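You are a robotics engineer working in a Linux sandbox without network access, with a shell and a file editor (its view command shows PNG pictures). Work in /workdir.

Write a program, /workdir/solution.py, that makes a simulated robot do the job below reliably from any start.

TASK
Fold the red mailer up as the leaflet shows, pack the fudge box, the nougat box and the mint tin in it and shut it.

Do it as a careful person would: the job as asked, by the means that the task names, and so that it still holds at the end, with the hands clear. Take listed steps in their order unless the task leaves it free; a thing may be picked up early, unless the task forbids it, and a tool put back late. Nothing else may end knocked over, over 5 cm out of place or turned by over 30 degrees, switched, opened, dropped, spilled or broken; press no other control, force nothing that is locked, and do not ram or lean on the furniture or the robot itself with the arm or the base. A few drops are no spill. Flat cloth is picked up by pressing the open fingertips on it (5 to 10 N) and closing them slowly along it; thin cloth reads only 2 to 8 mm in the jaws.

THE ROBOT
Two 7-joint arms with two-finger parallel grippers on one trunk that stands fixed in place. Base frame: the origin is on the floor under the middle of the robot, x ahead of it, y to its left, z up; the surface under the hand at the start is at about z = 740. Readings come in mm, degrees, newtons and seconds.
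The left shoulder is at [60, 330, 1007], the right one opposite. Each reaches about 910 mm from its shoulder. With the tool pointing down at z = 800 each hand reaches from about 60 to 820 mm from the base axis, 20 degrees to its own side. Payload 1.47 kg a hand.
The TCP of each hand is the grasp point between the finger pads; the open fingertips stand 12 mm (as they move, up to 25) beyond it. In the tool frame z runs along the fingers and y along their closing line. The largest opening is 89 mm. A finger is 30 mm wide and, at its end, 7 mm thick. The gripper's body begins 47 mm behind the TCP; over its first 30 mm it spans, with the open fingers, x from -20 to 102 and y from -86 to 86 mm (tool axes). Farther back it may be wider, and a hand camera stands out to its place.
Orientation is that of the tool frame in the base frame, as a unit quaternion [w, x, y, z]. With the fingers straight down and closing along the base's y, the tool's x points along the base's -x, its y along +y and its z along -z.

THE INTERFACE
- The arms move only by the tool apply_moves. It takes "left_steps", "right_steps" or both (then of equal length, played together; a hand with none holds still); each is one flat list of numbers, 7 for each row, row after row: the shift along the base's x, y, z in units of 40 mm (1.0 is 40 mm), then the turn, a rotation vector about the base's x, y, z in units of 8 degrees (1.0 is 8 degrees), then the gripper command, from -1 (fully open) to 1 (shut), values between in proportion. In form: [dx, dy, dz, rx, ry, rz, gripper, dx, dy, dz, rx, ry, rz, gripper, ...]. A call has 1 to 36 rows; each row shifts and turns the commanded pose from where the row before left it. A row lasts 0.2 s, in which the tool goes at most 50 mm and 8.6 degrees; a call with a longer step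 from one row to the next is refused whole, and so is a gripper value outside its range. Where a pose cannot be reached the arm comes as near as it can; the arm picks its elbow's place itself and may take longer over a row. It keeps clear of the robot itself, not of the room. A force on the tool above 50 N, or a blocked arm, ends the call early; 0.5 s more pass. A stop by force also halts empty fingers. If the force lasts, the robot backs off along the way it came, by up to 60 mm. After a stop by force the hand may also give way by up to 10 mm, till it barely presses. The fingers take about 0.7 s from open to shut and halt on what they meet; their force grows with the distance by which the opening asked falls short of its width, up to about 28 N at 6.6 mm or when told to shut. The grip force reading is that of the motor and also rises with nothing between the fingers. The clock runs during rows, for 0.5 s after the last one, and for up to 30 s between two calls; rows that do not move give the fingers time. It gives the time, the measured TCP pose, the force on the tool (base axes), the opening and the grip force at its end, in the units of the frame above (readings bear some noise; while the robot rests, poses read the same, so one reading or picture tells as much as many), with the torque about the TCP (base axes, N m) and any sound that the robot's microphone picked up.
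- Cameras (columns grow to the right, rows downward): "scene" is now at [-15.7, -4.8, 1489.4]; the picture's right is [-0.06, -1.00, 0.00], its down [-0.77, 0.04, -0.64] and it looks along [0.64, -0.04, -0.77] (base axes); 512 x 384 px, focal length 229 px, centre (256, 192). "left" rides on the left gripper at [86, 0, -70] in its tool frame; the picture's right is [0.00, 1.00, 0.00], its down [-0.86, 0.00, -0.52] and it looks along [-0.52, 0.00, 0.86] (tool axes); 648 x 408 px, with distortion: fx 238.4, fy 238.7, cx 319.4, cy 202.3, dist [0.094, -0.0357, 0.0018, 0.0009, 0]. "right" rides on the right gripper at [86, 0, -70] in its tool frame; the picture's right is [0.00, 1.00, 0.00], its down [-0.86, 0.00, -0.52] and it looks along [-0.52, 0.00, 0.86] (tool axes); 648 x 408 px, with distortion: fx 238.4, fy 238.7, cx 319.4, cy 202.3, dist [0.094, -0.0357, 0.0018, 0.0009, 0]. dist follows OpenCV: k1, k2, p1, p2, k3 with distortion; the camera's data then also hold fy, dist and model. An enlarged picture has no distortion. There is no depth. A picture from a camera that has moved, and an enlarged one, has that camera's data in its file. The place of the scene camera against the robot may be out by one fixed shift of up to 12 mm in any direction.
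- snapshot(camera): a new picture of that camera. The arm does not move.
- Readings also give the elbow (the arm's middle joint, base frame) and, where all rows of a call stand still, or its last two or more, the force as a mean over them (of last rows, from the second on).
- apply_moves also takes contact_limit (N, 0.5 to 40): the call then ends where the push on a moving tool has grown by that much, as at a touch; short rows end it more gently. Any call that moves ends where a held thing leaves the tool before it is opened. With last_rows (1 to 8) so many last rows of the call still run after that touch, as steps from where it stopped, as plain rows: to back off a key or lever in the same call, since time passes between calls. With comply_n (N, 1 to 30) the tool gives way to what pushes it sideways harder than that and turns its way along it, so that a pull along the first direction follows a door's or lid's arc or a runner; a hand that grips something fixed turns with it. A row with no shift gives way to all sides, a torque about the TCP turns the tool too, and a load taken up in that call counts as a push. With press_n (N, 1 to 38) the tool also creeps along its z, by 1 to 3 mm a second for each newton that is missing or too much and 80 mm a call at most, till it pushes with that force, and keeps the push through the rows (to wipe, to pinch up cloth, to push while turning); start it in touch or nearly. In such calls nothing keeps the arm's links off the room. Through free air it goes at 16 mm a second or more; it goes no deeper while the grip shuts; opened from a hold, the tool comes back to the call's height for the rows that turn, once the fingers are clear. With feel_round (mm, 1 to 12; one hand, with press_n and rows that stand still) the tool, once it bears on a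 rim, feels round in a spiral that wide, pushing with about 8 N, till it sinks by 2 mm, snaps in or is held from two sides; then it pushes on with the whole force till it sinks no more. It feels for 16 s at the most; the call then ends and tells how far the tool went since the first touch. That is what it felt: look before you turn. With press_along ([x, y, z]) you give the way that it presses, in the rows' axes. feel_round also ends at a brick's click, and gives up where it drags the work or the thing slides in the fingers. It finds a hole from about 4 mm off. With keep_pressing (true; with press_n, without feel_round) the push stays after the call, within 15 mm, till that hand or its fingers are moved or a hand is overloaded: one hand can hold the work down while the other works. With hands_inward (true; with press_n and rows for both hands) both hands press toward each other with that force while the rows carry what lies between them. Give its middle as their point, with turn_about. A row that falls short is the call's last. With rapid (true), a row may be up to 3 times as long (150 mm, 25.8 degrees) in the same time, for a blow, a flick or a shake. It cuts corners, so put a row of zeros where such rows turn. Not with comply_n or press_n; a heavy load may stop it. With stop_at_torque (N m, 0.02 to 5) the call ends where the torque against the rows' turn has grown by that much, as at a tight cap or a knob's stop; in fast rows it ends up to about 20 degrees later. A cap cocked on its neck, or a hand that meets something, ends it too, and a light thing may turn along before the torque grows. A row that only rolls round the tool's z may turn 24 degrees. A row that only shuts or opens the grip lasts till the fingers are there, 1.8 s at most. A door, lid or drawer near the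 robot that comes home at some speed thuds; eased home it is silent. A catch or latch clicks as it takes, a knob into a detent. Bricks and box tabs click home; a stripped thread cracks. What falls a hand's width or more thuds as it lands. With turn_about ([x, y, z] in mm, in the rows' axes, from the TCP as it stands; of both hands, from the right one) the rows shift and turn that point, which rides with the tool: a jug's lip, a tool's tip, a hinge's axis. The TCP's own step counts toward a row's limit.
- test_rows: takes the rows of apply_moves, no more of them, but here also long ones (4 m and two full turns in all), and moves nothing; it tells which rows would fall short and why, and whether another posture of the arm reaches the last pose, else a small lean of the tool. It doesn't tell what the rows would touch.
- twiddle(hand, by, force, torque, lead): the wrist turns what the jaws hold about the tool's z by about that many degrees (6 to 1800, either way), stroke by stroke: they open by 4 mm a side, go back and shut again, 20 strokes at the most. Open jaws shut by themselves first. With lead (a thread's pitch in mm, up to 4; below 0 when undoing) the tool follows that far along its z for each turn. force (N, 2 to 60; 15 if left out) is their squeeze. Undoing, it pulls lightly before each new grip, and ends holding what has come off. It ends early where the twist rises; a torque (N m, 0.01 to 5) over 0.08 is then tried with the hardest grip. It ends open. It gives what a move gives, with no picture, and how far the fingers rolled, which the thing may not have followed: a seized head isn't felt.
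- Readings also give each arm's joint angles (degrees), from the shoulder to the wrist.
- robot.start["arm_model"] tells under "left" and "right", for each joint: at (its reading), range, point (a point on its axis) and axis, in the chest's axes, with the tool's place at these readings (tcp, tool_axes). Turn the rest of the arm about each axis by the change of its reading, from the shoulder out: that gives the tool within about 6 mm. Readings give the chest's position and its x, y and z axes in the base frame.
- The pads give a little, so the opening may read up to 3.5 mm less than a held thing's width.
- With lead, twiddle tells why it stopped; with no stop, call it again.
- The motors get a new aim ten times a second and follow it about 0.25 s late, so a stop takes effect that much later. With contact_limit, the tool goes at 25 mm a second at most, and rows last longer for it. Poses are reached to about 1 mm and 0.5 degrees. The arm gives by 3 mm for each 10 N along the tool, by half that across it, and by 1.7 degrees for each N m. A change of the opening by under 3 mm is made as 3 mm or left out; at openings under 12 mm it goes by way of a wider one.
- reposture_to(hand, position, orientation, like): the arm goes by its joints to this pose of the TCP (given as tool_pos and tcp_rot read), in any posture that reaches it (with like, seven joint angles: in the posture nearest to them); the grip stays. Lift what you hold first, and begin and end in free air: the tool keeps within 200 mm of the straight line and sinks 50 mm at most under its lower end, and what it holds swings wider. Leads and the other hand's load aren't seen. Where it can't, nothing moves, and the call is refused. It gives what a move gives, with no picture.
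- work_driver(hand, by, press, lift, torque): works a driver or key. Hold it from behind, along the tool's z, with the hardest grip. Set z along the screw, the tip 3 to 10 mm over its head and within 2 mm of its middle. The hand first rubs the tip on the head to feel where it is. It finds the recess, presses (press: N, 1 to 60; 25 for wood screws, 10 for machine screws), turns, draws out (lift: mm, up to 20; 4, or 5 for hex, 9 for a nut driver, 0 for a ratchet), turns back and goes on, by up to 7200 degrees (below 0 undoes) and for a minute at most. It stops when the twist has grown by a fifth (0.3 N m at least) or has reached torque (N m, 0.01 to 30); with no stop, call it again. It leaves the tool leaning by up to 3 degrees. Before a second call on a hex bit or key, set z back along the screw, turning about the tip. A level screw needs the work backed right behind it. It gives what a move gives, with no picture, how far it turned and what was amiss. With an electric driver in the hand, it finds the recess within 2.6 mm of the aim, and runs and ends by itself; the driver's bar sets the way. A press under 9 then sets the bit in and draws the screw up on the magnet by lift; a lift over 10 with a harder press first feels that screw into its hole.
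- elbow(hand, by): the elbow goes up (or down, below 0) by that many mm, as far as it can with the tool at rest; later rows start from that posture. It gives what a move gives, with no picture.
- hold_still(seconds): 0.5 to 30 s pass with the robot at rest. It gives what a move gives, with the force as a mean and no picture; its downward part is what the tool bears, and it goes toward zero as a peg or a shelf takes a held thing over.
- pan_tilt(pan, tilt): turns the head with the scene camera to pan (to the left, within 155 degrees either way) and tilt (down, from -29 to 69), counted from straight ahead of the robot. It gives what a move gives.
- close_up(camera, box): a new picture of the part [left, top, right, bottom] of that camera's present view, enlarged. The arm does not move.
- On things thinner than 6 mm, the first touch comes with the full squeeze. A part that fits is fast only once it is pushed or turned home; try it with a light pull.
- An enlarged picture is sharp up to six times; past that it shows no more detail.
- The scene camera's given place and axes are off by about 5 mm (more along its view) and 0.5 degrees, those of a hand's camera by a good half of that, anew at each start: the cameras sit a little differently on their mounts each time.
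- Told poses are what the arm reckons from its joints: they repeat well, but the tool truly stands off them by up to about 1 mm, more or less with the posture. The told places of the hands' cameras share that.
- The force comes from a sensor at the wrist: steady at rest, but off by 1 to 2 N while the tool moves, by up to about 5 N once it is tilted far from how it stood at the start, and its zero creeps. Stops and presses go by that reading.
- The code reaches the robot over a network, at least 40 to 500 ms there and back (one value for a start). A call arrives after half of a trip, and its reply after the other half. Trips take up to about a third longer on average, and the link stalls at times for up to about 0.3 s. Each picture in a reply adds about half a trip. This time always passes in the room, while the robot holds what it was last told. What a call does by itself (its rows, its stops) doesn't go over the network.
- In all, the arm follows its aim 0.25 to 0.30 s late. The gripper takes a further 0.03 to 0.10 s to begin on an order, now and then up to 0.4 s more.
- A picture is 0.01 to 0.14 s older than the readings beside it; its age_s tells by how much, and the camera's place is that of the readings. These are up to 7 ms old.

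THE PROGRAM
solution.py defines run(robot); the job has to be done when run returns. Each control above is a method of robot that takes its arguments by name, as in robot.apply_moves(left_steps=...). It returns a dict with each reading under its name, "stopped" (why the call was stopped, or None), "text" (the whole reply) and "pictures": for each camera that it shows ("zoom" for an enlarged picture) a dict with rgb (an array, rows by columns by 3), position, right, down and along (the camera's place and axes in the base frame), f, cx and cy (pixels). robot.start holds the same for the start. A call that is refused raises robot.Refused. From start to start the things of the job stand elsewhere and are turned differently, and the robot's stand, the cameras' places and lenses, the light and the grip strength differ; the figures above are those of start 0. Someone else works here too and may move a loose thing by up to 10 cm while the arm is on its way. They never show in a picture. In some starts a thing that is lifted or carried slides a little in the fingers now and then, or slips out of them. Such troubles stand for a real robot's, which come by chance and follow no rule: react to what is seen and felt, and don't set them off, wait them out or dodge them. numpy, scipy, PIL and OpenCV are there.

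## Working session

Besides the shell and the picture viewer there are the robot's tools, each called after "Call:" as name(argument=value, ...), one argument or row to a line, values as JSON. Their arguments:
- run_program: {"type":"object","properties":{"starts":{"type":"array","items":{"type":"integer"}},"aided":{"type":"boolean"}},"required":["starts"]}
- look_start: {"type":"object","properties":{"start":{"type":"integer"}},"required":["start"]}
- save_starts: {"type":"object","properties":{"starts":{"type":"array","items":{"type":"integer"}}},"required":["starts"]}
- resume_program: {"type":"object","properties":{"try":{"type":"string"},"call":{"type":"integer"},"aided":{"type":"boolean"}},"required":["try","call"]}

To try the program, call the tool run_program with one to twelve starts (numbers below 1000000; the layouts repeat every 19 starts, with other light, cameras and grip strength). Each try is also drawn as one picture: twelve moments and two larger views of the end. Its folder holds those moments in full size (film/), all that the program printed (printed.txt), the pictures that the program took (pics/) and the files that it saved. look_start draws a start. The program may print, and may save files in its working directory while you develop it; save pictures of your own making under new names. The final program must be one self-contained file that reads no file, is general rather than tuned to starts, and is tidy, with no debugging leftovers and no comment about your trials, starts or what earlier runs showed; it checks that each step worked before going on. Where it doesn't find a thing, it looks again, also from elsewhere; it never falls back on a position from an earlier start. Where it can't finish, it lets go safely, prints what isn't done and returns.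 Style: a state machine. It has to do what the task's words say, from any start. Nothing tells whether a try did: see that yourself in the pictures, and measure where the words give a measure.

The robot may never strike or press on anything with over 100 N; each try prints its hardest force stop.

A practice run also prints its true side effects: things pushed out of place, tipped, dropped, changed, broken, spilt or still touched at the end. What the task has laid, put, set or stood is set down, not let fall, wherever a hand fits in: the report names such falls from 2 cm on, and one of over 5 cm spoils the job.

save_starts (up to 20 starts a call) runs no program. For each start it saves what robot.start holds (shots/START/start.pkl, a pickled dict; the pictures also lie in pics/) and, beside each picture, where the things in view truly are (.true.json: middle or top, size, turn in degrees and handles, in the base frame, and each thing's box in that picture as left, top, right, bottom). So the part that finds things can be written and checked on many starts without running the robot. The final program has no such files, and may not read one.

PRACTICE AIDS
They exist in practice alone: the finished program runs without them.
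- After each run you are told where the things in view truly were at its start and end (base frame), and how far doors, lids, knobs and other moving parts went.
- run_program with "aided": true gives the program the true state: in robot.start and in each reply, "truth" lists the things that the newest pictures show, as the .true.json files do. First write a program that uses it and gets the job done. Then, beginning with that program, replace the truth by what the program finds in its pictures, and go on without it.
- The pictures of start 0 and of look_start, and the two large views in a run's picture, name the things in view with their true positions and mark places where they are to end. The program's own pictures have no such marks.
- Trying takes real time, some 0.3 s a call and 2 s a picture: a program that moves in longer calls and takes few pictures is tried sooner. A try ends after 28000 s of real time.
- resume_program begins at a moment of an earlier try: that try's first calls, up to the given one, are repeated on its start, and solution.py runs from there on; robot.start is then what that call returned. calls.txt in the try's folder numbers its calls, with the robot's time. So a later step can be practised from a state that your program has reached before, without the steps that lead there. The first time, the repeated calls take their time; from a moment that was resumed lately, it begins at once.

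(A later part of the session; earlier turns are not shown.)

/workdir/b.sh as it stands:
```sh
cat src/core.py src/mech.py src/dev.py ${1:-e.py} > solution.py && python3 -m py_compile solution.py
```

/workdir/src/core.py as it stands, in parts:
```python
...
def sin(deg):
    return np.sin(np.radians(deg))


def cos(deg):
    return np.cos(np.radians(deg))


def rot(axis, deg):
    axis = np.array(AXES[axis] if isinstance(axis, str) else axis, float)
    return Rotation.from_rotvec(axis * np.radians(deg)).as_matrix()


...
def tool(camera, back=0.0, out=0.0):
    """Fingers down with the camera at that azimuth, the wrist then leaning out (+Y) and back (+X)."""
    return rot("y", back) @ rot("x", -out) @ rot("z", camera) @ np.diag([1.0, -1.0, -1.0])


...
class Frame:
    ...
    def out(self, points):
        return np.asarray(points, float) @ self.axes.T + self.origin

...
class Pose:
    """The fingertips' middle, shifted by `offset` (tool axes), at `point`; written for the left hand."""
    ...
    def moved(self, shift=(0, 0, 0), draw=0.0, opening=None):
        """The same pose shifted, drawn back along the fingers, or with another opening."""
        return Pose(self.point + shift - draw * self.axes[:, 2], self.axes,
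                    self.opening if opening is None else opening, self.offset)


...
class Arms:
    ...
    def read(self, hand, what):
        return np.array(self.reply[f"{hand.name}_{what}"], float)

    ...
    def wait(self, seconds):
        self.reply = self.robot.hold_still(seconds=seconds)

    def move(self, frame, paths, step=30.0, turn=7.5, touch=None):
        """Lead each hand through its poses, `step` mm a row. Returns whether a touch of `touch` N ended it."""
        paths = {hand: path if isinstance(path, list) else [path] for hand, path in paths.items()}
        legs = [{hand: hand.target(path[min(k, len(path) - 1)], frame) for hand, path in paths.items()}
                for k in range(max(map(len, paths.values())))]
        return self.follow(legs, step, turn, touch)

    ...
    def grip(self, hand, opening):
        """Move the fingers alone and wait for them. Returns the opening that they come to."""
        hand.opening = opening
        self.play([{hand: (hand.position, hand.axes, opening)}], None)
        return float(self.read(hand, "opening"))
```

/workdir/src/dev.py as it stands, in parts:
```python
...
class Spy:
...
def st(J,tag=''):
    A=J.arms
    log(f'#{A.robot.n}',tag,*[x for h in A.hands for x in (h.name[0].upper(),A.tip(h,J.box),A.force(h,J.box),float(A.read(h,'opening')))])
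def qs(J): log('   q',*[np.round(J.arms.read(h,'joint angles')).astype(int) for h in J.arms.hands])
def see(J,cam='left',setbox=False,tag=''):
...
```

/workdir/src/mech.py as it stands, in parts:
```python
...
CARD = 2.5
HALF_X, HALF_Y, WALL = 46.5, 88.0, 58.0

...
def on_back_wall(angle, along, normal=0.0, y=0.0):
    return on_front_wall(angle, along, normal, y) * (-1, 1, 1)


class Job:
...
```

```bash
cd /workdir
tail -3 runs/024_start4/calls.txt; python3 - <<'E'
s=open('src/mech.py').read()
s+='''
    def lid_frame(self, wall, slope):
        """Origin on the lid's crease, Z up the lid, X out of its back."""
        return Frame(self.box.out(on_back_wall(wall, WALL)), self.box.axes @ rot("y", 90 - slope))

    def fold_over(self, hand, lid, crease, outward, lean, last):
        """Sweep a wing or the flap forward and round with the front finger, then squeeze it."""
        axes = tool(-90, 0, lean)
        outward, forward = np.array(outward, float), np.array([-1.0, 0, 0])

        def swung(angle):
            along = outward * cos(angle) + forward * sin(angle)
            normal = outward * sin(angle) - forward * cos(angle)
            point = crease + 32 * along + normal * CARD / 2
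            opening = 44.0 if angle < 110 else 4 - point[0]
            contact = FINGER[np.argmin(FINGER @ axes.T @ normal)]
            return Pose(point, axes, opening, contact + (0, opening / 2, 0))

        start = swung(0).moved((10, 0, 0))
        self.arms.move(lid, {hand: [start.moved(draw=50), start]}, step=20)
        for part in ((0, 20, 40), (60, 80), (100, 120), (140, 155)):
            self.arms.move(lid, {hand: [swung(a) for a in part]}, step=6)
            st(self, part[-1]); see(self, hand.name)
        squeeze = Pose(crease - 31 * outward + forward * (last + 3) / 2 * 0.5, axes, 12)
        self.arms.move(lid, {hand: squeeze}, step=3)
        self.arms.grip(hand, last)
        st(self, 'squeezed'); see(self, hand.name)
        return squeeze

    def let_go_fold(self, hand, lid, squeeze):
        wide = squeeze.moved((-18, 0, 0), opening=46)
        self.arms.move(lid, {hand: [wide, wide.moved(draw=80)]}, step=12)
        see(self, hand.name)

    def fold_lid_parts(self, wall, slope):
        left, right = self.arms.hands
        lid = self.lid_frame(wall, slope)
        hold = Pose((0, 62, 54), tool(-90, 0, 88), 44)
        self.arms.move(lid, {right: [hold.moved(draw=90), hold.moved(draw=12)]}, step=20)
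        self.arms.move(lid, {right: hold.moved(opening=14)}, step=4)
        self.arms.grip(right, 0)
        st(self, 'lid held'); see(self, 'right')
        squeeze = self.fold_over(left, lid, np.array([0, 30, 89.5]), (0, 0, 1), 0, 0)
        self.arms.wait(6)
        self.let_go_fold(left, lid, squeeze)
        self.arms.move(lid, {left: Pose((40, 170, 130), tool(-90, 0, 55), 44)})
        squeeze = self.fold_over(left, lid, np.array([0, 77, 52]), (0, 1, 0), 88, 0)
        self.arms.grip(right, 30)
        self.arms.move(lid, {right: hold.moved(draw=90, opening=30)}, step=20)
        other = self.fold_over(right, lid, np.array([0, 77, 52]), (0, 1, 0), 88, 0)
        self.arms.wait(4)
        self.let_go_fold(right, lid, other)
        self.let_go_fold(left, lid, squeeze)
'''
s=s.replace("HALF_X, HALF_Y, WALL =","FINGER = np.array([(0, 0, 0), (0, 4, 0), (0, 13, -8.5)])  # a fingertip's outline, from its pad's edge\nHALF_X, HALF_Y, WALL =")
open('src/mech.py','w').write(s)
E
cat > e.py <<'E'
def run(robot):
    J=Job(Spy(robot)); A=J.arms; T=A.robot.T; L,R=A.left,A.right
    see(J,'right',setbox=True)
    A.move(J.box,{R:Pose((60,200,130),tool(-90,0,80),44),L:[Pose((90,200,220),tool(-90,0,30),44),Pose((100,60,240),tool(-90,0,0),44)]}); qs(J)
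    J.fold_lid_parts(72,84); qs(J)
    see(J,'scene')
E
bash b.sh
```

```text
187 314.3 s snapshot
188 314.4 s snapshot
189 314.5 s close_up
```

```bash
cd /workdir && cat src/core.py && cat e.py && cat b.sh last.sh
```

```text
import numpy as np
import cv2
from scipy.spatial.transform import Rotation

# ---------------------------------------------------------------- geometry

MIRROR = np.diag([1.0, -1.0, 1.0])
AXES = {"x": (1.0, 0.0, 0.0), "y": (0.0, 1.0, 0.0), "z": (0.0, 0.0, 1.0)}
OPEN = 88.9


def sin(deg):
    return np.sin(np.radians(deg))


def cos(deg):
    return np.cos(np.radians(deg))


def rot(axis, deg):
    axis = np.array(AXES[axis] if isinstance(axis, str) else axis, float)
    return Rotation.from_rotvec(axis * np.radians(deg)).as_matrix()


def from_quat(q):
    return Rotation.from_quat([q[1], q[2], q[3], q[0]]).as_matrix()


def turn_between(a, b):
    """Rotation vector, in degrees, that takes orientation a to b."""
    return np.degrees(Rotation.from_matrix(b @ a.T).as_rotvec())


def tool(camera, back=0.0, out=0.0):
    """Fingers down with the camera at that azimuth, the wrist then leaning out (+Y) and back (+X)."""
    return rot("y", back) @ rot("x", -out) @ rot("z", camera) @ np.diag([1.0, -1.0, -1.0])


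def tip_length(opening):
    """How far the fingertips stand beyond the TCP; the fingers swing on 55 mm links."""
    return np.sqrt(55.0 ** 2 - (opening / 2 - 8.9) ** 2) - 29.6


class Frame:
    def __init__(self, origin=(0, 0, 0), axes=np.eye(3)):
        self.origin = np.array(origin, float)
        self.axes = np.array(axes, float)

    @property
    def yaw(self):
        return np.degrees(np.arctan2(self.axes[1, 0], self.axes[0, 0]))

    def out(self, points):
        return np.asarray(points, float) @ self.axes.T + self.origin

    def into(self, points):
        return (np.asarray(points, float) - self.origin) @ self.axes

    def turned(self, axis, deg, about=(0, 0, 0)):
        """The frame turned about one of its own axes, laid through its point `about`."""
        axes = self.axes @ rot(axis, deg)
        return Frame(self.out(about) - axes @ np.array(about, float), axes)


class Pose:
    """The fingertips' middle, shifted by `offset` (tool axes), at `point`; written for the left hand."""

    def __init__(self, point, axes, opening, offset=(0, 0, 0)):
        self.point = np.array(point, float)
        self.axes = axes
        self.opening = opening
        self.offset = np.array(offset, float)

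    def moved(self, shift=(0, 0, 0), draw=0.0, opening=None):
        """The same pose shifted, drawn back along the fingers, or with another opening."""
        return Pose(self.point + shift - draw * self.axes[:, 2], self.axes,
                    self.opening if opening is None else opening, self.offset)


class Trouble(Exception):
    """A step did not work."""


# ---------------------------------------------------------------- arms

class Hand:
    def __init__(self, name, side):
        self.name = name
        self.side = side
        self.flip = np.eye(3) if side > 0 else MIRROR
        self.position = self.axes = self.opening = None

    def target(self, pose, frame):
        """TCP position, axes and opening in the base frame."""
        axes = frame.axes @ self.flip @ pose.axes @ self.flip
        reach = self.flip @ pose.offset + (0, 0, tip_length(pose.opening))
        return frame.out(self.flip @ pose.point) - axes @ reach, axes, pose.opening


class Arms:
    def __init__(self, robot):
        self.robot = robot
        self.left, self.right = Hand("left", 1), Hand("right", -1)
        self.hands = (self.left, self.right)
        self.reply = robot.start if "left_tool_pos" in robot.start else robot.hold_still(seconds=0.5)
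        for hand in self.hands:
            self.adopt(hand)
            self.hand_opening(hand)

    def hand_opening(self, hand):
        hand.opening = 0.0 if self.read(hand, "grasp_force") > 15 else float(self.read(hand, "opening"))

    def other(self, hand):
        return self.right if hand is self.left else self.left

    def read(self, hand, what):
        return np.array(self.reply[f"{hand.name}_{what}"], float)

    def adopt(self, hand):
        hand.position = self.read(hand, "tool_pos")
        hand.axes = from_quat(self.read(hand, "tcp_rot"))

    def tip(self, hand, frame, offset=(0, 0, 0)):
        """Where the fingertips are, as a Pose would give it."""
        reach = hand.flip @ np.array(offset, float) + (0, 0, tip_length(self.read(hand, "opening")))
        point = self.read(hand, "tool_pos") + from_quat(self.read(hand, "tcp_rot")) @ reach
        return hand.flip @ frame.into(point)

    def force(self, hand, frame):
        return hand.flip @ (self.read(hand, "ft_force") @ frame.axes)

    def wait(self, seconds):
        self.reply = self.robot.hold_still(seconds=seconds)

    def move(self, frame, paths, step=30.0, turn=7.5, touch=None):
        """Lead each hand through its poses, `step` mm a row. Returns whether a touch of `touch` N ended it."""
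        paths = {hand: path if isinstance(path, list) else [path] for hand, path in paths.items()}
        legs = [{hand: hand.target(path[min(k, len(path) - 1)], frame) for hand, path in paths.items()}
                for k in range(max(map(len, paths.values())))]
        return self.follow(legs, step, turn, touch)

    def follow(self, legs, step, turn, touch=None):
        hands = list(legs[0])
        marks = []
        now = {hand: (hand.position, hand.axes, hand.opening) for hand in hands}
        for leg in legs:
            count = int(np.ceil(max(1.0, *(np.linalg.norm(leg[h][0] - now[h][0]) / step for h in hands),
                                    *(np.linalg.norm(turn_between(now[h][1], leg[h][1])) / turn for h in hands))))
            for k in range(1, count + 1):
                marks.append({h: (now[h][0] + (leg[h][0] - now[h][0]) * k / count,
                                  Rotation.from_rotvec(np.radians(turn_between(now[h][1], leg[h][1])) * k / count)
                                  .as_matrix() @ now[h][1],
                                  now[h][2] + (leg[h][2] - now[h][2]) * k / count) for h in hands})
            now = leg
        for _ in range(6):
            marks, stop = self.play(marks, touch)
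            if not marks and not stop:
                return False
            if stop and "left the tool" not in stop:
                if touch:
                    return True
                raise Trouble(f"an arm was stopped: {stop}")
            marks = marks or [now]
        raise Trouble("an arm kept stopping")

    def play(self, marks, touch):
        """Send the marks as rows. Returns those not reached and why."""
        options = {"contact_limit": touch} if touch else {}
        while marks:
            batch, marks = marks[:36], marks[36:]
            steps = {}
            for hand in batch[0]:
                rows = []
                for mark in batch:
                    position, axes, opening = mark[hand]
                    rows += [*(position - hand.position) / 40, *turn_between(hand.axes, axes) / 8,
                             np.clip(1 - 2 * opening / OPEN, -1, 1)]
                    hand.position, hand.axes, hand.opening = position, axes, opening
                steps[hand.name + "_steps"] = [float(value) for value in rows]
            self.reply = self.robot.apply_moves(**steps, **options)
            if self.reply["stopped"]:
                for hand in batch[0]:
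                    self.adopt(hand)
                gaps = [sum(np.linalg.norm(mark[h][0] - h.position) + np.linalg.norm(turn_between(h.axes, mark[h][1]))
                            for h in mark) for mark in batch]
                return batch[int(np.argmin(gaps)):] + marks, str(self.reply["stopped"])
            if "out of reach" in self.reply["text"]:
                for hand in batch[0]:
                    self.adopt(hand)
                raise Trouble("a pose is out of reach")
        return [], None

    def grip(self, hand, opening):
        """Move the fingers alone and wait for them. Returns the opening that they come to."""
        hand.opening = opening
        self.play([{hand: (hand.position, hand.axes, opening)}], None)
        return float(self.read(hand, "opening"))
def run(robot):
    J=Job(Spy(robot)); A=J.arms; T=A.robot.T; L,R=A.left,A.right
    see(J,'right',setbox=True)
    A.move(J.box,{R:Pose((60,200,130),tool(-90,0,80),44),L:[Pose((90,200,220),tool(-90,0,30),44),Pose((100,60,240),tool(-90,0,0),44)]}); qs(J)
    J.fold_lid_parts(72,84); qs(J)
    see(J,'scene')
cat src/core.py src/mech.py src/dev.py ${1:-e.py} > solution.py && python3 -m py_compile solution.py
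d=$(ls -d runs/* | tail -1); cat $d/log.txt | tr -s ' '; tail -5 $d/printed.txt
fs=$(ls $d/pics/*.png | grep -v '/000_' | tail -${2:-12}); [ -n "$fs" ] && python3 mont.py pics/m.png ${1:-3} $fs
```

```bash
cd /workdir && cat src/mech.py && cat src/dev.py
```

```text
# ---------------------------------------------------------------- the job

CARD = 2.5
FINGER = np.array([(0, 0, 0), (0, 4, 0), (0, 13, -8.5)])  # a fingertip's outline, from its pad's edge
HALF_X, HALF_Y, WALL = 46.5, 88.0, 58.0


def on_front_wall(angle, along, normal=0.0, y=0.0):
    """A point `along` the front wall from its crease and `normal` off its middle plane, inward."""
    return np.array([-HALF_X - along * cos(angle) + normal * sin(angle), y,
                     CARD / 2 + along * sin(angle) + normal * cos(angle)])


def on_back_wall(angle, along, normal=0.0, y=0.0):
    return on_front_wall(angle, along, normal, y) * (-1, 1, 1)


class Job:
    def __init__(self, robot):
        self.arms = Arms(robot)
        self.box = Frame((0, 0, 740))

    def go(self, hand, path, **options):
        return self.arms.move(self.box, {hand: path}, **options)

    def drag(self, goal):
        hand = self.arms.left
        press = Pose((20, 0, CARD), tool(0), 70)
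        self.go(hand, press.moved((0, 0, 15)))
        self.go(hand, press.moved((0, 0, -4)), step=4)
        st(self, 'press')
        self.arms.move(goal, {hand: press.moved((0, 0, -4))}, step=8, turn=2.5)
        self.box = goal
        st(self, 'dragged')
        self.go(hand, press.moved((0, 0, 15)), step=8)

    def raise_front_wall(self):
        holder, lifter = self.arms.left, self.arms.right
        y = 30.0
        hold = Pose((17, -y, CARD), tool(0, 35), 70, (15, 0, 0))

        def under(angle, overlap):
            lean = np.interp(angle, (0, 90, 135), (35, 38, 45))
            axes = tool(-90, -lean)
            if angle < 90 - lean:
                point = on_front_wall(angle, WALL, -CARD / 2, y) + overlap * axes[:, 2]
            else:
                point = on_front_wall(angle, WALL - overlap, -CARD / 2, y)
            return Pose(point, axes, 28, (0, 14, 0))

        start = under(0, 14)
        self.arms.move(self.box, {holder: hold.moved((0, 0, 12)), lifter: start.moved((-25, 0, 30))})
        self.go(holder, hold.moved((-4, 0, -9)), step=4)
        self.go(lifter, [start.moved((-20, 0, 0)), start.moved((-4, 0, 0))], step=8)
        st(self, 'under')
        self.go(lifter, [under(a, np.interp(a, (0, 55), (14, 11))) for a in (10, 20, 35, 55, 75, 95, 115, 128, 138)], step=5)
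        st(self, 'over')
        self.arms.wait(8)
        self.go(lifter, [under(a, 11) for a in (120, 100, 80, 65)] + [under(65, 11).moved(draw=50)], step=10)
        self.go(holder, hold.moved((0, 0, 30)), step=10)


    def handle(self, angle, opening=0.0):
        """The grip on the front wall, with the wall at that angle."""
        return Pose(on_front_wall(angle, 27, 0, 40), tool(-90, angle - 90, 32), opening)

    def take_handle(self, hand, angle):
        grip = self.handle(angle, 36)
        self.go(hand, [grip.moved(draw=70), grip], step=15)
        self.arms.grip(hand, 0)
        st(self, 'gripped')

    def leave_handle(self, hand, angle):
        self.go(hand, self.handle(angle), turn=4)
        self.arms.grip(hand, 36)
        self.go(hand, self.handle(angle, 36).moved(draw=70), step=15)

    def raise_back_wall(self, front, edge, work):
        holder, lifter = self.arms.right, self.arms.left

        def behind(angle):
            return Pose(on_back_wall(angle, 176, -9, 52), tool(-90, 0, 65), 0)

        start = behind(9)
        self.take_handle(holder, front)
        self.box = Frame((edge + 21, work.origin[1], work.origin[2]))
        self.arms.move(self.box, {holder: self.handle(85), lifter: start.moved((0, 60, 60))}, step=15)
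        self.arms.move(self.box.turned("y", -13, (-21, 0, 0)), {holder: self.handle(90)}, turn=3)
        st(self, 'tilted'); see(self, 'right', tag='tilted')
        self.go(lifter, [start.moved((0, 50, 0)), start], step=15)
        self.go(holder, self.handle(85), turn=3)
        self.box = work
        self.arms.move(self.box, {holder: self.handle(85), lifter: start}, step=10)
        self.leave_handle(holder, front)
        see(self, 'right', tag='on peg')
        press = Pose((-2, 10, CARD), tool(-90, 0, 15), 0, (-15, 0, 0))
        self.go(holder, [press.moved((0, 25, 75)), press.moved((0, 0, 15))])
        self.go(holder, press.moved((0, 0, -6)), step=4)
        self.go(lifter, [behind(a) for a in range(15, 81, 5)], step=16)
        st(self, 80)
        see(self, 'right', tag='80')
        self.go(lifter, [behind(a) for a in range(75, 34, -5)], step=16)
        side = Pose((0, 170, CARD), tool(-90, 0, 35), 50, (-15, 0, 0))
        self.go(holder, [press.moved((0, 5, 20)), press.moved((0, 80, 40)), side.moved((0, 0, 15))])
        see(self, 'right', tag='rest')
        self.go(holder, side.moved((0, -3, -7)), step=4)
        for b in (80, 120, 140, 150, 160):
            self.go(lifter, [behind(a) for a in range({80: 40, 120: 85, 140: 125}.get(b, b - 5), b + 1, 5)], step=16)
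            st(self, b)
            see(self, 'right', tag=b)
        self.arms.wait(8)
        self.go(lifter, [behind(a) for a in range(155, 69, -5)] + [behind(70).moved((0, 100, 0))], step=16)
        self.go(holder, side.moved((0, 0, 40)), step=10)

    def fold_ear(self, hand, end, wall, far):
        """Sweep an ear (end: -1 front, +1 back) round its crease with a fingertip's corner."""
        def round_crease(angle, radius=30.0):
            point = on_front_wall(wall, 23, radius * sin(angle), 85 + radius * cos(angle)) * (-end, 1, 1)
            swing = np.interp(angle, (20, 100), (0, 25)) if end > 0 else 0
            return Pose(point, rot("z", swing) @ tool(-90, 0, 55 if end > 0 else 45), 0, (15, 0, 0))

        start = round_crease(-40, 38)
        self.go(hand, [start.moved((0, 60, 25)), start])
        self.go(hand, [round_crease(a) for a in range(-10, far + 1, 10)], step=6)
        st(self, 'ear'); see(self, self.arms.other(hand).name)
        self.arms.wait(6)
        self.go(hand, [round_crease(a) for a in range(far - 20, 49, -20)], step=12)
        self.go(hand, round_crease(50).moved((0, 70, 25)))
        see(self, self.arms.other(hand).name)

    def fold_side(self, hand):
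        """Raise a side wall with the inner finger and roll it over, the outer finger backing it."""
        holder = self.arms.other(hand)
        x = -8.0
        profile = np.array([(0, 0, 0), (0, -4, 0), (0, -13, -8.5)])

        def against(point, normal, lean, opening):
            axes = tool(-180, 0, lean)
            contact = profile[np.argmin(profile @ axes.T @ normal)]
            return Pose(point, axes, opening, contact - (0, opening / 2, 0))

        def raising(angle):
            along, normal = np.array([0, cos(angle), sin(angle)]), np.array([0, sin(angle), -cos(angle)])
            lean = np.interp(angle, (20, 70), (38, 18))
            crease = np.array([x, HALF_Y, CARD / 2]) + normal * CARD / 2
            if angle < 90 - lean:
                return Pose(crease + 121.5 * along, tool(-180, 0, lean), 0, (0, -13, -16))
            return against(crease + 108 * along, normal, lean, 0)

        def rolling(angle):
            along, normal = np.array([0, -sin(angle), cos(angle)]), np.array([0, cos(angle), sin(angle)])
            crease = np.array([x, HALF_Y - 6.5 * sin(angle / 2), 59.75 + 6.5 * cos(angle / 2)])
            point = crease + 42 * along + normal * CARD / 2
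            lean = np.interp(angle, (0, 90, 150), (18, 15, 0))
            opening = (92 - point[1]) / cos(lean) if angle >= 90 else np.interp(angle, (0, 60), (0, 53))
            return against(point, normal, lean, opening)

        start = raising(13)
        self.go(hand, start.moved((0, 25, 40)))
        self.arms.move(self.box.turned("x", 7.5 * hand.side, (0, -95 * hand.side, 0)), {holder: self.handle(90)}, turn=2)
        see(self, holder.name, tag='rolled')
        self.go(hand, [start.moved((0, 20, 0)), start], step=10)
        self.go(holder, self.handle(90).moved((0, 0, -2)), turn=2)
        st(self, 'down')
        self.go(hand, [raising(a) for a in range(20, 91, 10)] + [rolling(a) for a in (15, 30, 45)], step=10)
        self.go(hand, [rolling(a) for a in (60, 75, 90, 105, 120, 135, 150, 160, 168, 175)], step=5)
        end = rolling(180)
        self.go(hand, Pose((x, 84.75, end.point[2]), end.axes, 12), step=2)
        self.arms.grip(hand, 0)
        st(self, 'pinched'); see(self, hand.name)
        self.arms.grip(hand, 26)
        self.go(hand, [Pose((x, 84.75, 80), end.axes, 26), Pose((x, 84, 80), end.axes, 0)], step=15)
        see(self, hand.name)
        self.go(hand, Pose((x, 84, 52), end.axes, 0), step=4)
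        st(self, 'pressed')
        self.go(hand, Pose((x, 84, 90), end.axes, 0), step=15)
        see(self, hand.name)

    def lid_frame(self, wall, slope):
        """Origin on the lid's crease, Z up the lid, X out of its back."""
        return Frame(self.box.out(on_back_wall(wall, WALL)), self.box.axes @ rot("y", 90 - slope))

    def fold_over(self, hand, lid, crease, outward, lean, last):
        """Sweep a wing or the flap forward and round with the front finger, then squeeze it."""
        axes = tool(-90, 0, lean)
        outward, forward = np.array(outward, float), np.array([-1.0, 0, 0])

        def swung(angle):
            along = outward * cos(angle) + forward * sin(angle)
            normal = outward * sin(angle) - forward * cos(angle)
            point = crease + 32 * along + normal * CARD / 2
            opening = 44.0 if angle < 110 else 4 - point[0]
            contact = FINGER[np.argmin(FINGER @ axes.T @ normal)]
            return Pose(point, axes, opening, contact + (0, opening / 2, 0))

        start = swung(0).moved((10, 0, 0))
        self.arms.move(lid, {hand: [start.moved(draw=50), start]}, step=20)
        for part in ((0, 20, 40), (60, 80), (100, 120), (140, 155)):
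            self.arms.move(lid, {hand: [swung(a) for a in part]}, step=6)
            st(self, part[-1]); see(self, hand.name)
        squeeze = Pose(crease - 31 * outward + forward * (last + 3) / 2 * 0.5, axes, 12)
        self.arms.move(lid, {hand: squeeze}, step=3)
        self.arms.grip(hand, last)
        st(self, 'squeezed'); see(self, hand.name)
        return squeeze

    def let_go_fold(self, hand, lid, squeeze):
        wide = squeeze.moved((-18, 0, 0), opening=46)
        self.arms.move(lid, {hand: [wide, wide.moved(draw=80)]}, step=12)
        see(self, hand.name)

    def fold_lid_parts(self, wall, slope):
        left, right = self.arms.hands
        lid = self.lid_frame(wall, slope)
        hold = Pose((0, 62, 54), tool(-90, 0, 88), 44)
        self.arms.move(lid, {right: [hold.moved(draw=90), hold.moved(draw=12)]}, step=20)
        self.arms.move(lid, {right: hold.moved(opening=14)}, step=4)
        self.arms.grip(right, 0)
        st(self, 'lid held'); see(self, 'right')
        squeeze = self.fold_over(left, lid, np.array([0, 30, 89.5]), (0, 0, 1), 0, 0)
        self.arms.wait(6)
        self.let_go_fold(left, lid, squeeze)
        self.arms.move(lid, {left: Pose((40, 170, 130), tool(-90, 0, 55), 44)})
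        squeeze = self.fold_over(left, lid, np.array([0, 77, 52]), (0, 1, 0), 88, 0)
        self.arms.grip(right, 30)
        self.arms.move(lid, {right: hold.moved(draw=90, opening=30)}, step=20)
        other = self.fold_over(right, lid, np.array([0, 77, 52]), (0, 1, 0), 88, 0)
        self.arms.wait(4)
        self.let_go_fold(right, lid, other)
        self.let_go_fold(left, lid, squeeze)

# ================================================================ DEV ONLY
import json, time
np.set_printoptions(suppress=True, linewidth=200)
def log(*a):
    open('log.txt','a').write(' '.join(str(np.round(x,1)) if isinstance(x,(np.ndarray,float)) else str(x) for x in a)+'\n')
def hand_boxes(op):
    t=tip_length(op); w=52+34*op/89; B=[]
    for s in (1,-1):
        for x,y0,y1,z0,z1 in ((15.5,op/2,op/2+6,t-40,t),(8.5,op/2,op/2+13,t-55,t-8.5),(17,max(op/2-5,0),w,-80,t-58),(12,op/2,op/2+26,t-60,t-44)):
            B.append(((-x,min(s*y0,s*y1),z0),(x,max(s*y0,s*y1),z1)))
    B+=[((-20,-50,-77),(20,50,-47)),((-37,-50,-150),(37,50,-77)),((68,-22,-105),(103,22,-62)),((36,-15,-128),(90,15,-100)),((-56,-25,-120),(-32,25,-80)),((-42,-42,-290),(42,42,-150))]
    return np.array(B,float)
def box_pts(B,st=7):
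    P=[]
    for lo,hi in B:
        g=[np.linspace(a,b,max(2,int((b-a)/st)+1)) for a,b in zip(lo,hi)]
        G=np.stack(np.meshgrid(*g,indexing='ij'),-1).reshape(-1,3)
        P.append(G[(np.isclose(G,lo)|np.isclose(G,hi)).sum(1)>=2])
    return np.vstack(P)
def box_dist(P,B):
    d=np.maximum(B[None,:,0]-P[:,None],P[:,None]-B[None,:,1])
    return (np.linalg.norm(np.maximum(d,0),axis=2)+np.minimum(d.max(2),0)).min()
def hand_gap(a,b):
    Ba,Bb=hand_boxes(a[2]),hand_boxes(b[2])
    return min(box_dist((box_pts(Ba)@a[1].T+a[0]-b[0])@b[1],Bb),box_dist((box_pts(Bb)@b[1].T+b[0]-a[0])@a[1],Ba))
class Spy:
    def __init__(s,r):
        s.r=r; s.n=0; s.start=r.start; s.Refused=r.Refused; s.T={}; s.new={}; s.take(r.start); s.clock=0
    def take(s,rep):
        if rep.get('truth'):
            s.new={t['name']:t for t in rep['truth']}; s.T.update(s.new)
        s.clock=rep.get('clock',getattr(s,'clock',0))
    def __getattr__(s,k):
        f=getattr(s.r,k)
        def g(**kw):
            rep=f(**kw); s.n+=1; s.take(rep)
            if rep.get('stopped') and 'contact_limit' not in kw: log(f'#{s.n} STOP',str(rep['stopped'])[:90])
            for l in rep.get('text','').split('\n'):
                if 'sound' in l or 'click' in l or 'thud' in l or ('reach' in l and 'joints allow' not in l): log(f'#{s.n}',l[:200])
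            return rep
        return g
    def angles(s):
        return ' '.join(f"{''.join(w[0] for w in n.split()[2:]) if n!='red mailer lid' else 'lid'}={t['now']:.0f}" for n,t in sorted(s.new.items()) if 'now' in t)
_play=Arms.play
def play(self,marks,touch):
    cur={h:(h.position,h.axes,h.opening) for h in self.hands}; g=1e9
    for m in marks[::2]+marks[-1:]:
        cur.update(m); g=min(g,hand_gap(*cur.values()))
    if g<8: log(f'#{self.robot.n+1} HAND GAP',float(g))
    if g<-3: raise Trouble('hands would collide')
    return _play(self,marks,touch)
Arms.play=play
def st(J,tag=''):
    A=J.arms
    log(f'#{A.robot.n}',tag,*[x for h in A.hands for x in (h.name[0].upper(),A.tip(h,J.box),A.force(h,J.box),float(A.read(h,'opening')))])
def qs(J): log('   q',*[np.round(J.arms.read(h,'joint angles')).astype(int) for h in J.arms.hands])
def see(J,cam='left',setbox=False,tag=''):
    r=J.arms.robot
    if cam=='scene':
        if not hasattr(J,'sc'): J.sc=(r.start.get('pictures') or {}).get('scene') or r.snapshot(camera='scene')['pictures']['scene']
        c=J.sc; d=J.box.out((20,0,40))-c['position']; z=d@c['along']; u=c['f']*d@c['right']/z+c['cx']; v=c['f']*d@c['down']/z+c['cy']; k=190*c['f']/z
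        r.close_up(camera='scene',box=[int(u-k),int(v-k*.75),int(u+k),int(v+k*.75)])
    else: r.snapshot(camera=cam)
    t=r.new.get('red mailer')
    if t:
        log(f'#{r.n} see',tag,'off',J.box.into(t['centre']),float(t['yaw']+90-J.box.yaw),'tilt',t['tilt'],r.angles())
        if setbox: J.box=Frame(t['centre'][:2]+[740.],rot('z',t['yaw']+90))
    else: log(f'#{r.n} see',tag,r.angles())
```

Call:
resume_program(
  try="runs/024_start4",
  call=186,
  aided=true,
)

```text
start 4: the program ran to its end; ended at 386 s after 56 calls; force stops 0; side effects: none; picture: runs/025_start4/film.png
truly, at the start (base frame, mm): red mailer middle [467.0, -27.0, 741.0], turned -93.0 degrees; fudge box middle [488.0, -294.0, 750.0], turned -120.0 degrees; red mailer inside top [471.0, -28.0, 743.0], turned -93.0 degrees; nougat box middle [579.0, 291.0, 749.0], turned 122.0 degrees; mint tin middle [584.0, -289.0, 749.0], turned -118.0 degrees; red mailer left inner wall middle [476.0, 154.0, 741.0], turned to -0.0 degrees (shut 90.0, open 0.0); red mailer left wall top middle [474.0, 122.0, 741.0], turned to -0.0 degrees (shut 90.0, open 0.0); red mailer left outer wall middle [473.0, 90.0, 741.0], turned to -0.0 degrees (shut 90.0, open 0.0); red mailer left front ear middle [398.0, 81.0, 741.0], turned to -0.0 degrees (shut 90.0, open 0.0); red mailer right inner wall middle [458.0, -209.0, 741.0], turned to -0.0 degrees (shut 90.0, open 0.0); red mailer right wall top middle [460.0, -177.0, 741.0], turned to -0.0 degrees (shut 90.0, open 0.0); red mailer right outer wall middle [461.0, -145.0, 741.0], turned to -0.0 degrees (shut 90.0, open 0.0); red mailer right front ear middle [388.0, -129.0, 741.0], turned to -0.0 degrees (shut 90.0, open 0.0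); red mailer left back ear middle [546.0, 74.0, 741.0], turned to 0.0 degrees (shut 90.0, open 0.0); red mailer right back ear middle [536.0, -136.0, 741.0], turned to 0.0 degrees (shut 90.0, open 0.0); red mailer front wall middle [392.0, -24.0, 741.0], turned to -0.0 degrees (shut 90.0, open 0.0)
truly, at the end (base frame, mm): red mailer middle [431.0, -10.0, 741.0], turned -97.0 degrees; fudge box middle [488.0, -294.0, 750.0], turned -120.0 degrees; red mailer inside top [435.0, -10.0, 743.0], turned -97.0 degrees; nougat box middle [579.0, 291.0, 749.0], turned 122.0 degrees; mint tin middle [584.0, -289.0, 749.0], turned -118.0 degrees; red mailer right lid wing middle [463.0, -94.0, 840.0], turned to 81.1 degrees (shut 90.0, open 0.0); red mailer left lid wing middle [482.0, 57.0, 840.0], turned to 103.6 degrees (shut 90.0, open 0.0); red mailer right back ear middle [457.0, -99.0, 774.0], turned to 89.2 degrees (shut 90.0, open 0.0); red mailer right wall top middle [421.0, -94.0, 800.0], turned to 87.1 degrees (shut 90.0, open 0.0); red mailer left wall top middle [442.0, 75.0, 800.0], turned to 87.8 degrees (shut 90.0, open 0.0); red mailer left back ear middle [477.0, 70.0, 774.0], turned to 89.2 degrees (shut 90.0, open 0.0); red mailer right outer wall middle [421.0, -98.0, 771.0], turned to 89.5 degrees (shut 90.0, open 0.0); red mailer left outer wall middle [442.0, 78.0, 771.0], turned to 89.5 degrees (shut 90.0, open 0.0); red mailer right inner wall middle [422.0, -91.0, 772.0], turned to 92.1 degrees (shut 90.0, open 0.0); red mailer left inner wall middle [441.0, 71.0, 772.0], turned to 91.5 degrees (shut 90.0, open 0.0); red mailer right front ear middle [395.0, -91.0, 769.0], turned to 89.4 degrees (shut 90.0, open 0.0)
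truly, parts that move: red mailer left inner wall turns from 90 (shut) to 0 (open) degrees: -0 at the start, -0 to 110 on the way, 91.5 at the end; red mailer left wall top turns from 90 (shut) to 0 (open) degrees: -0 at the start, -0 to 88.3 on the way, 87.8 at the end; red mailer left outer wall turns from 90 (shut) to 0 (open) degrees: -0 at the start, -0 to 90.5 on the way, 89.5 at the end; red mailer left front ear turns from 90 (shut) to 0 (open) degrees: -0 at the start, -0 to 90.4 on the way, 89.4 at the end; red mailer right inner wall turns from 90 (shut) to 0 (open) degrees: -0 at the start, -0 to 92.1 on the way, 92.1 at the end; red mailer right wall top turns from 90 (shut) to 0 (open) degrees: -0 at the start, -0 to 87.2 on the way, 87.1 at the end; red mailer right outer wall turns from 90 (shut) to 0 (open) degrees: -0 at the start, -0 to 89.5 on the way, 89.5 at the end; red mailer right front ear turns from 90 (shut) to 0 (open) degrees: -0 at the start, -0 to 89.4 on the way, 89.4 at the end
```

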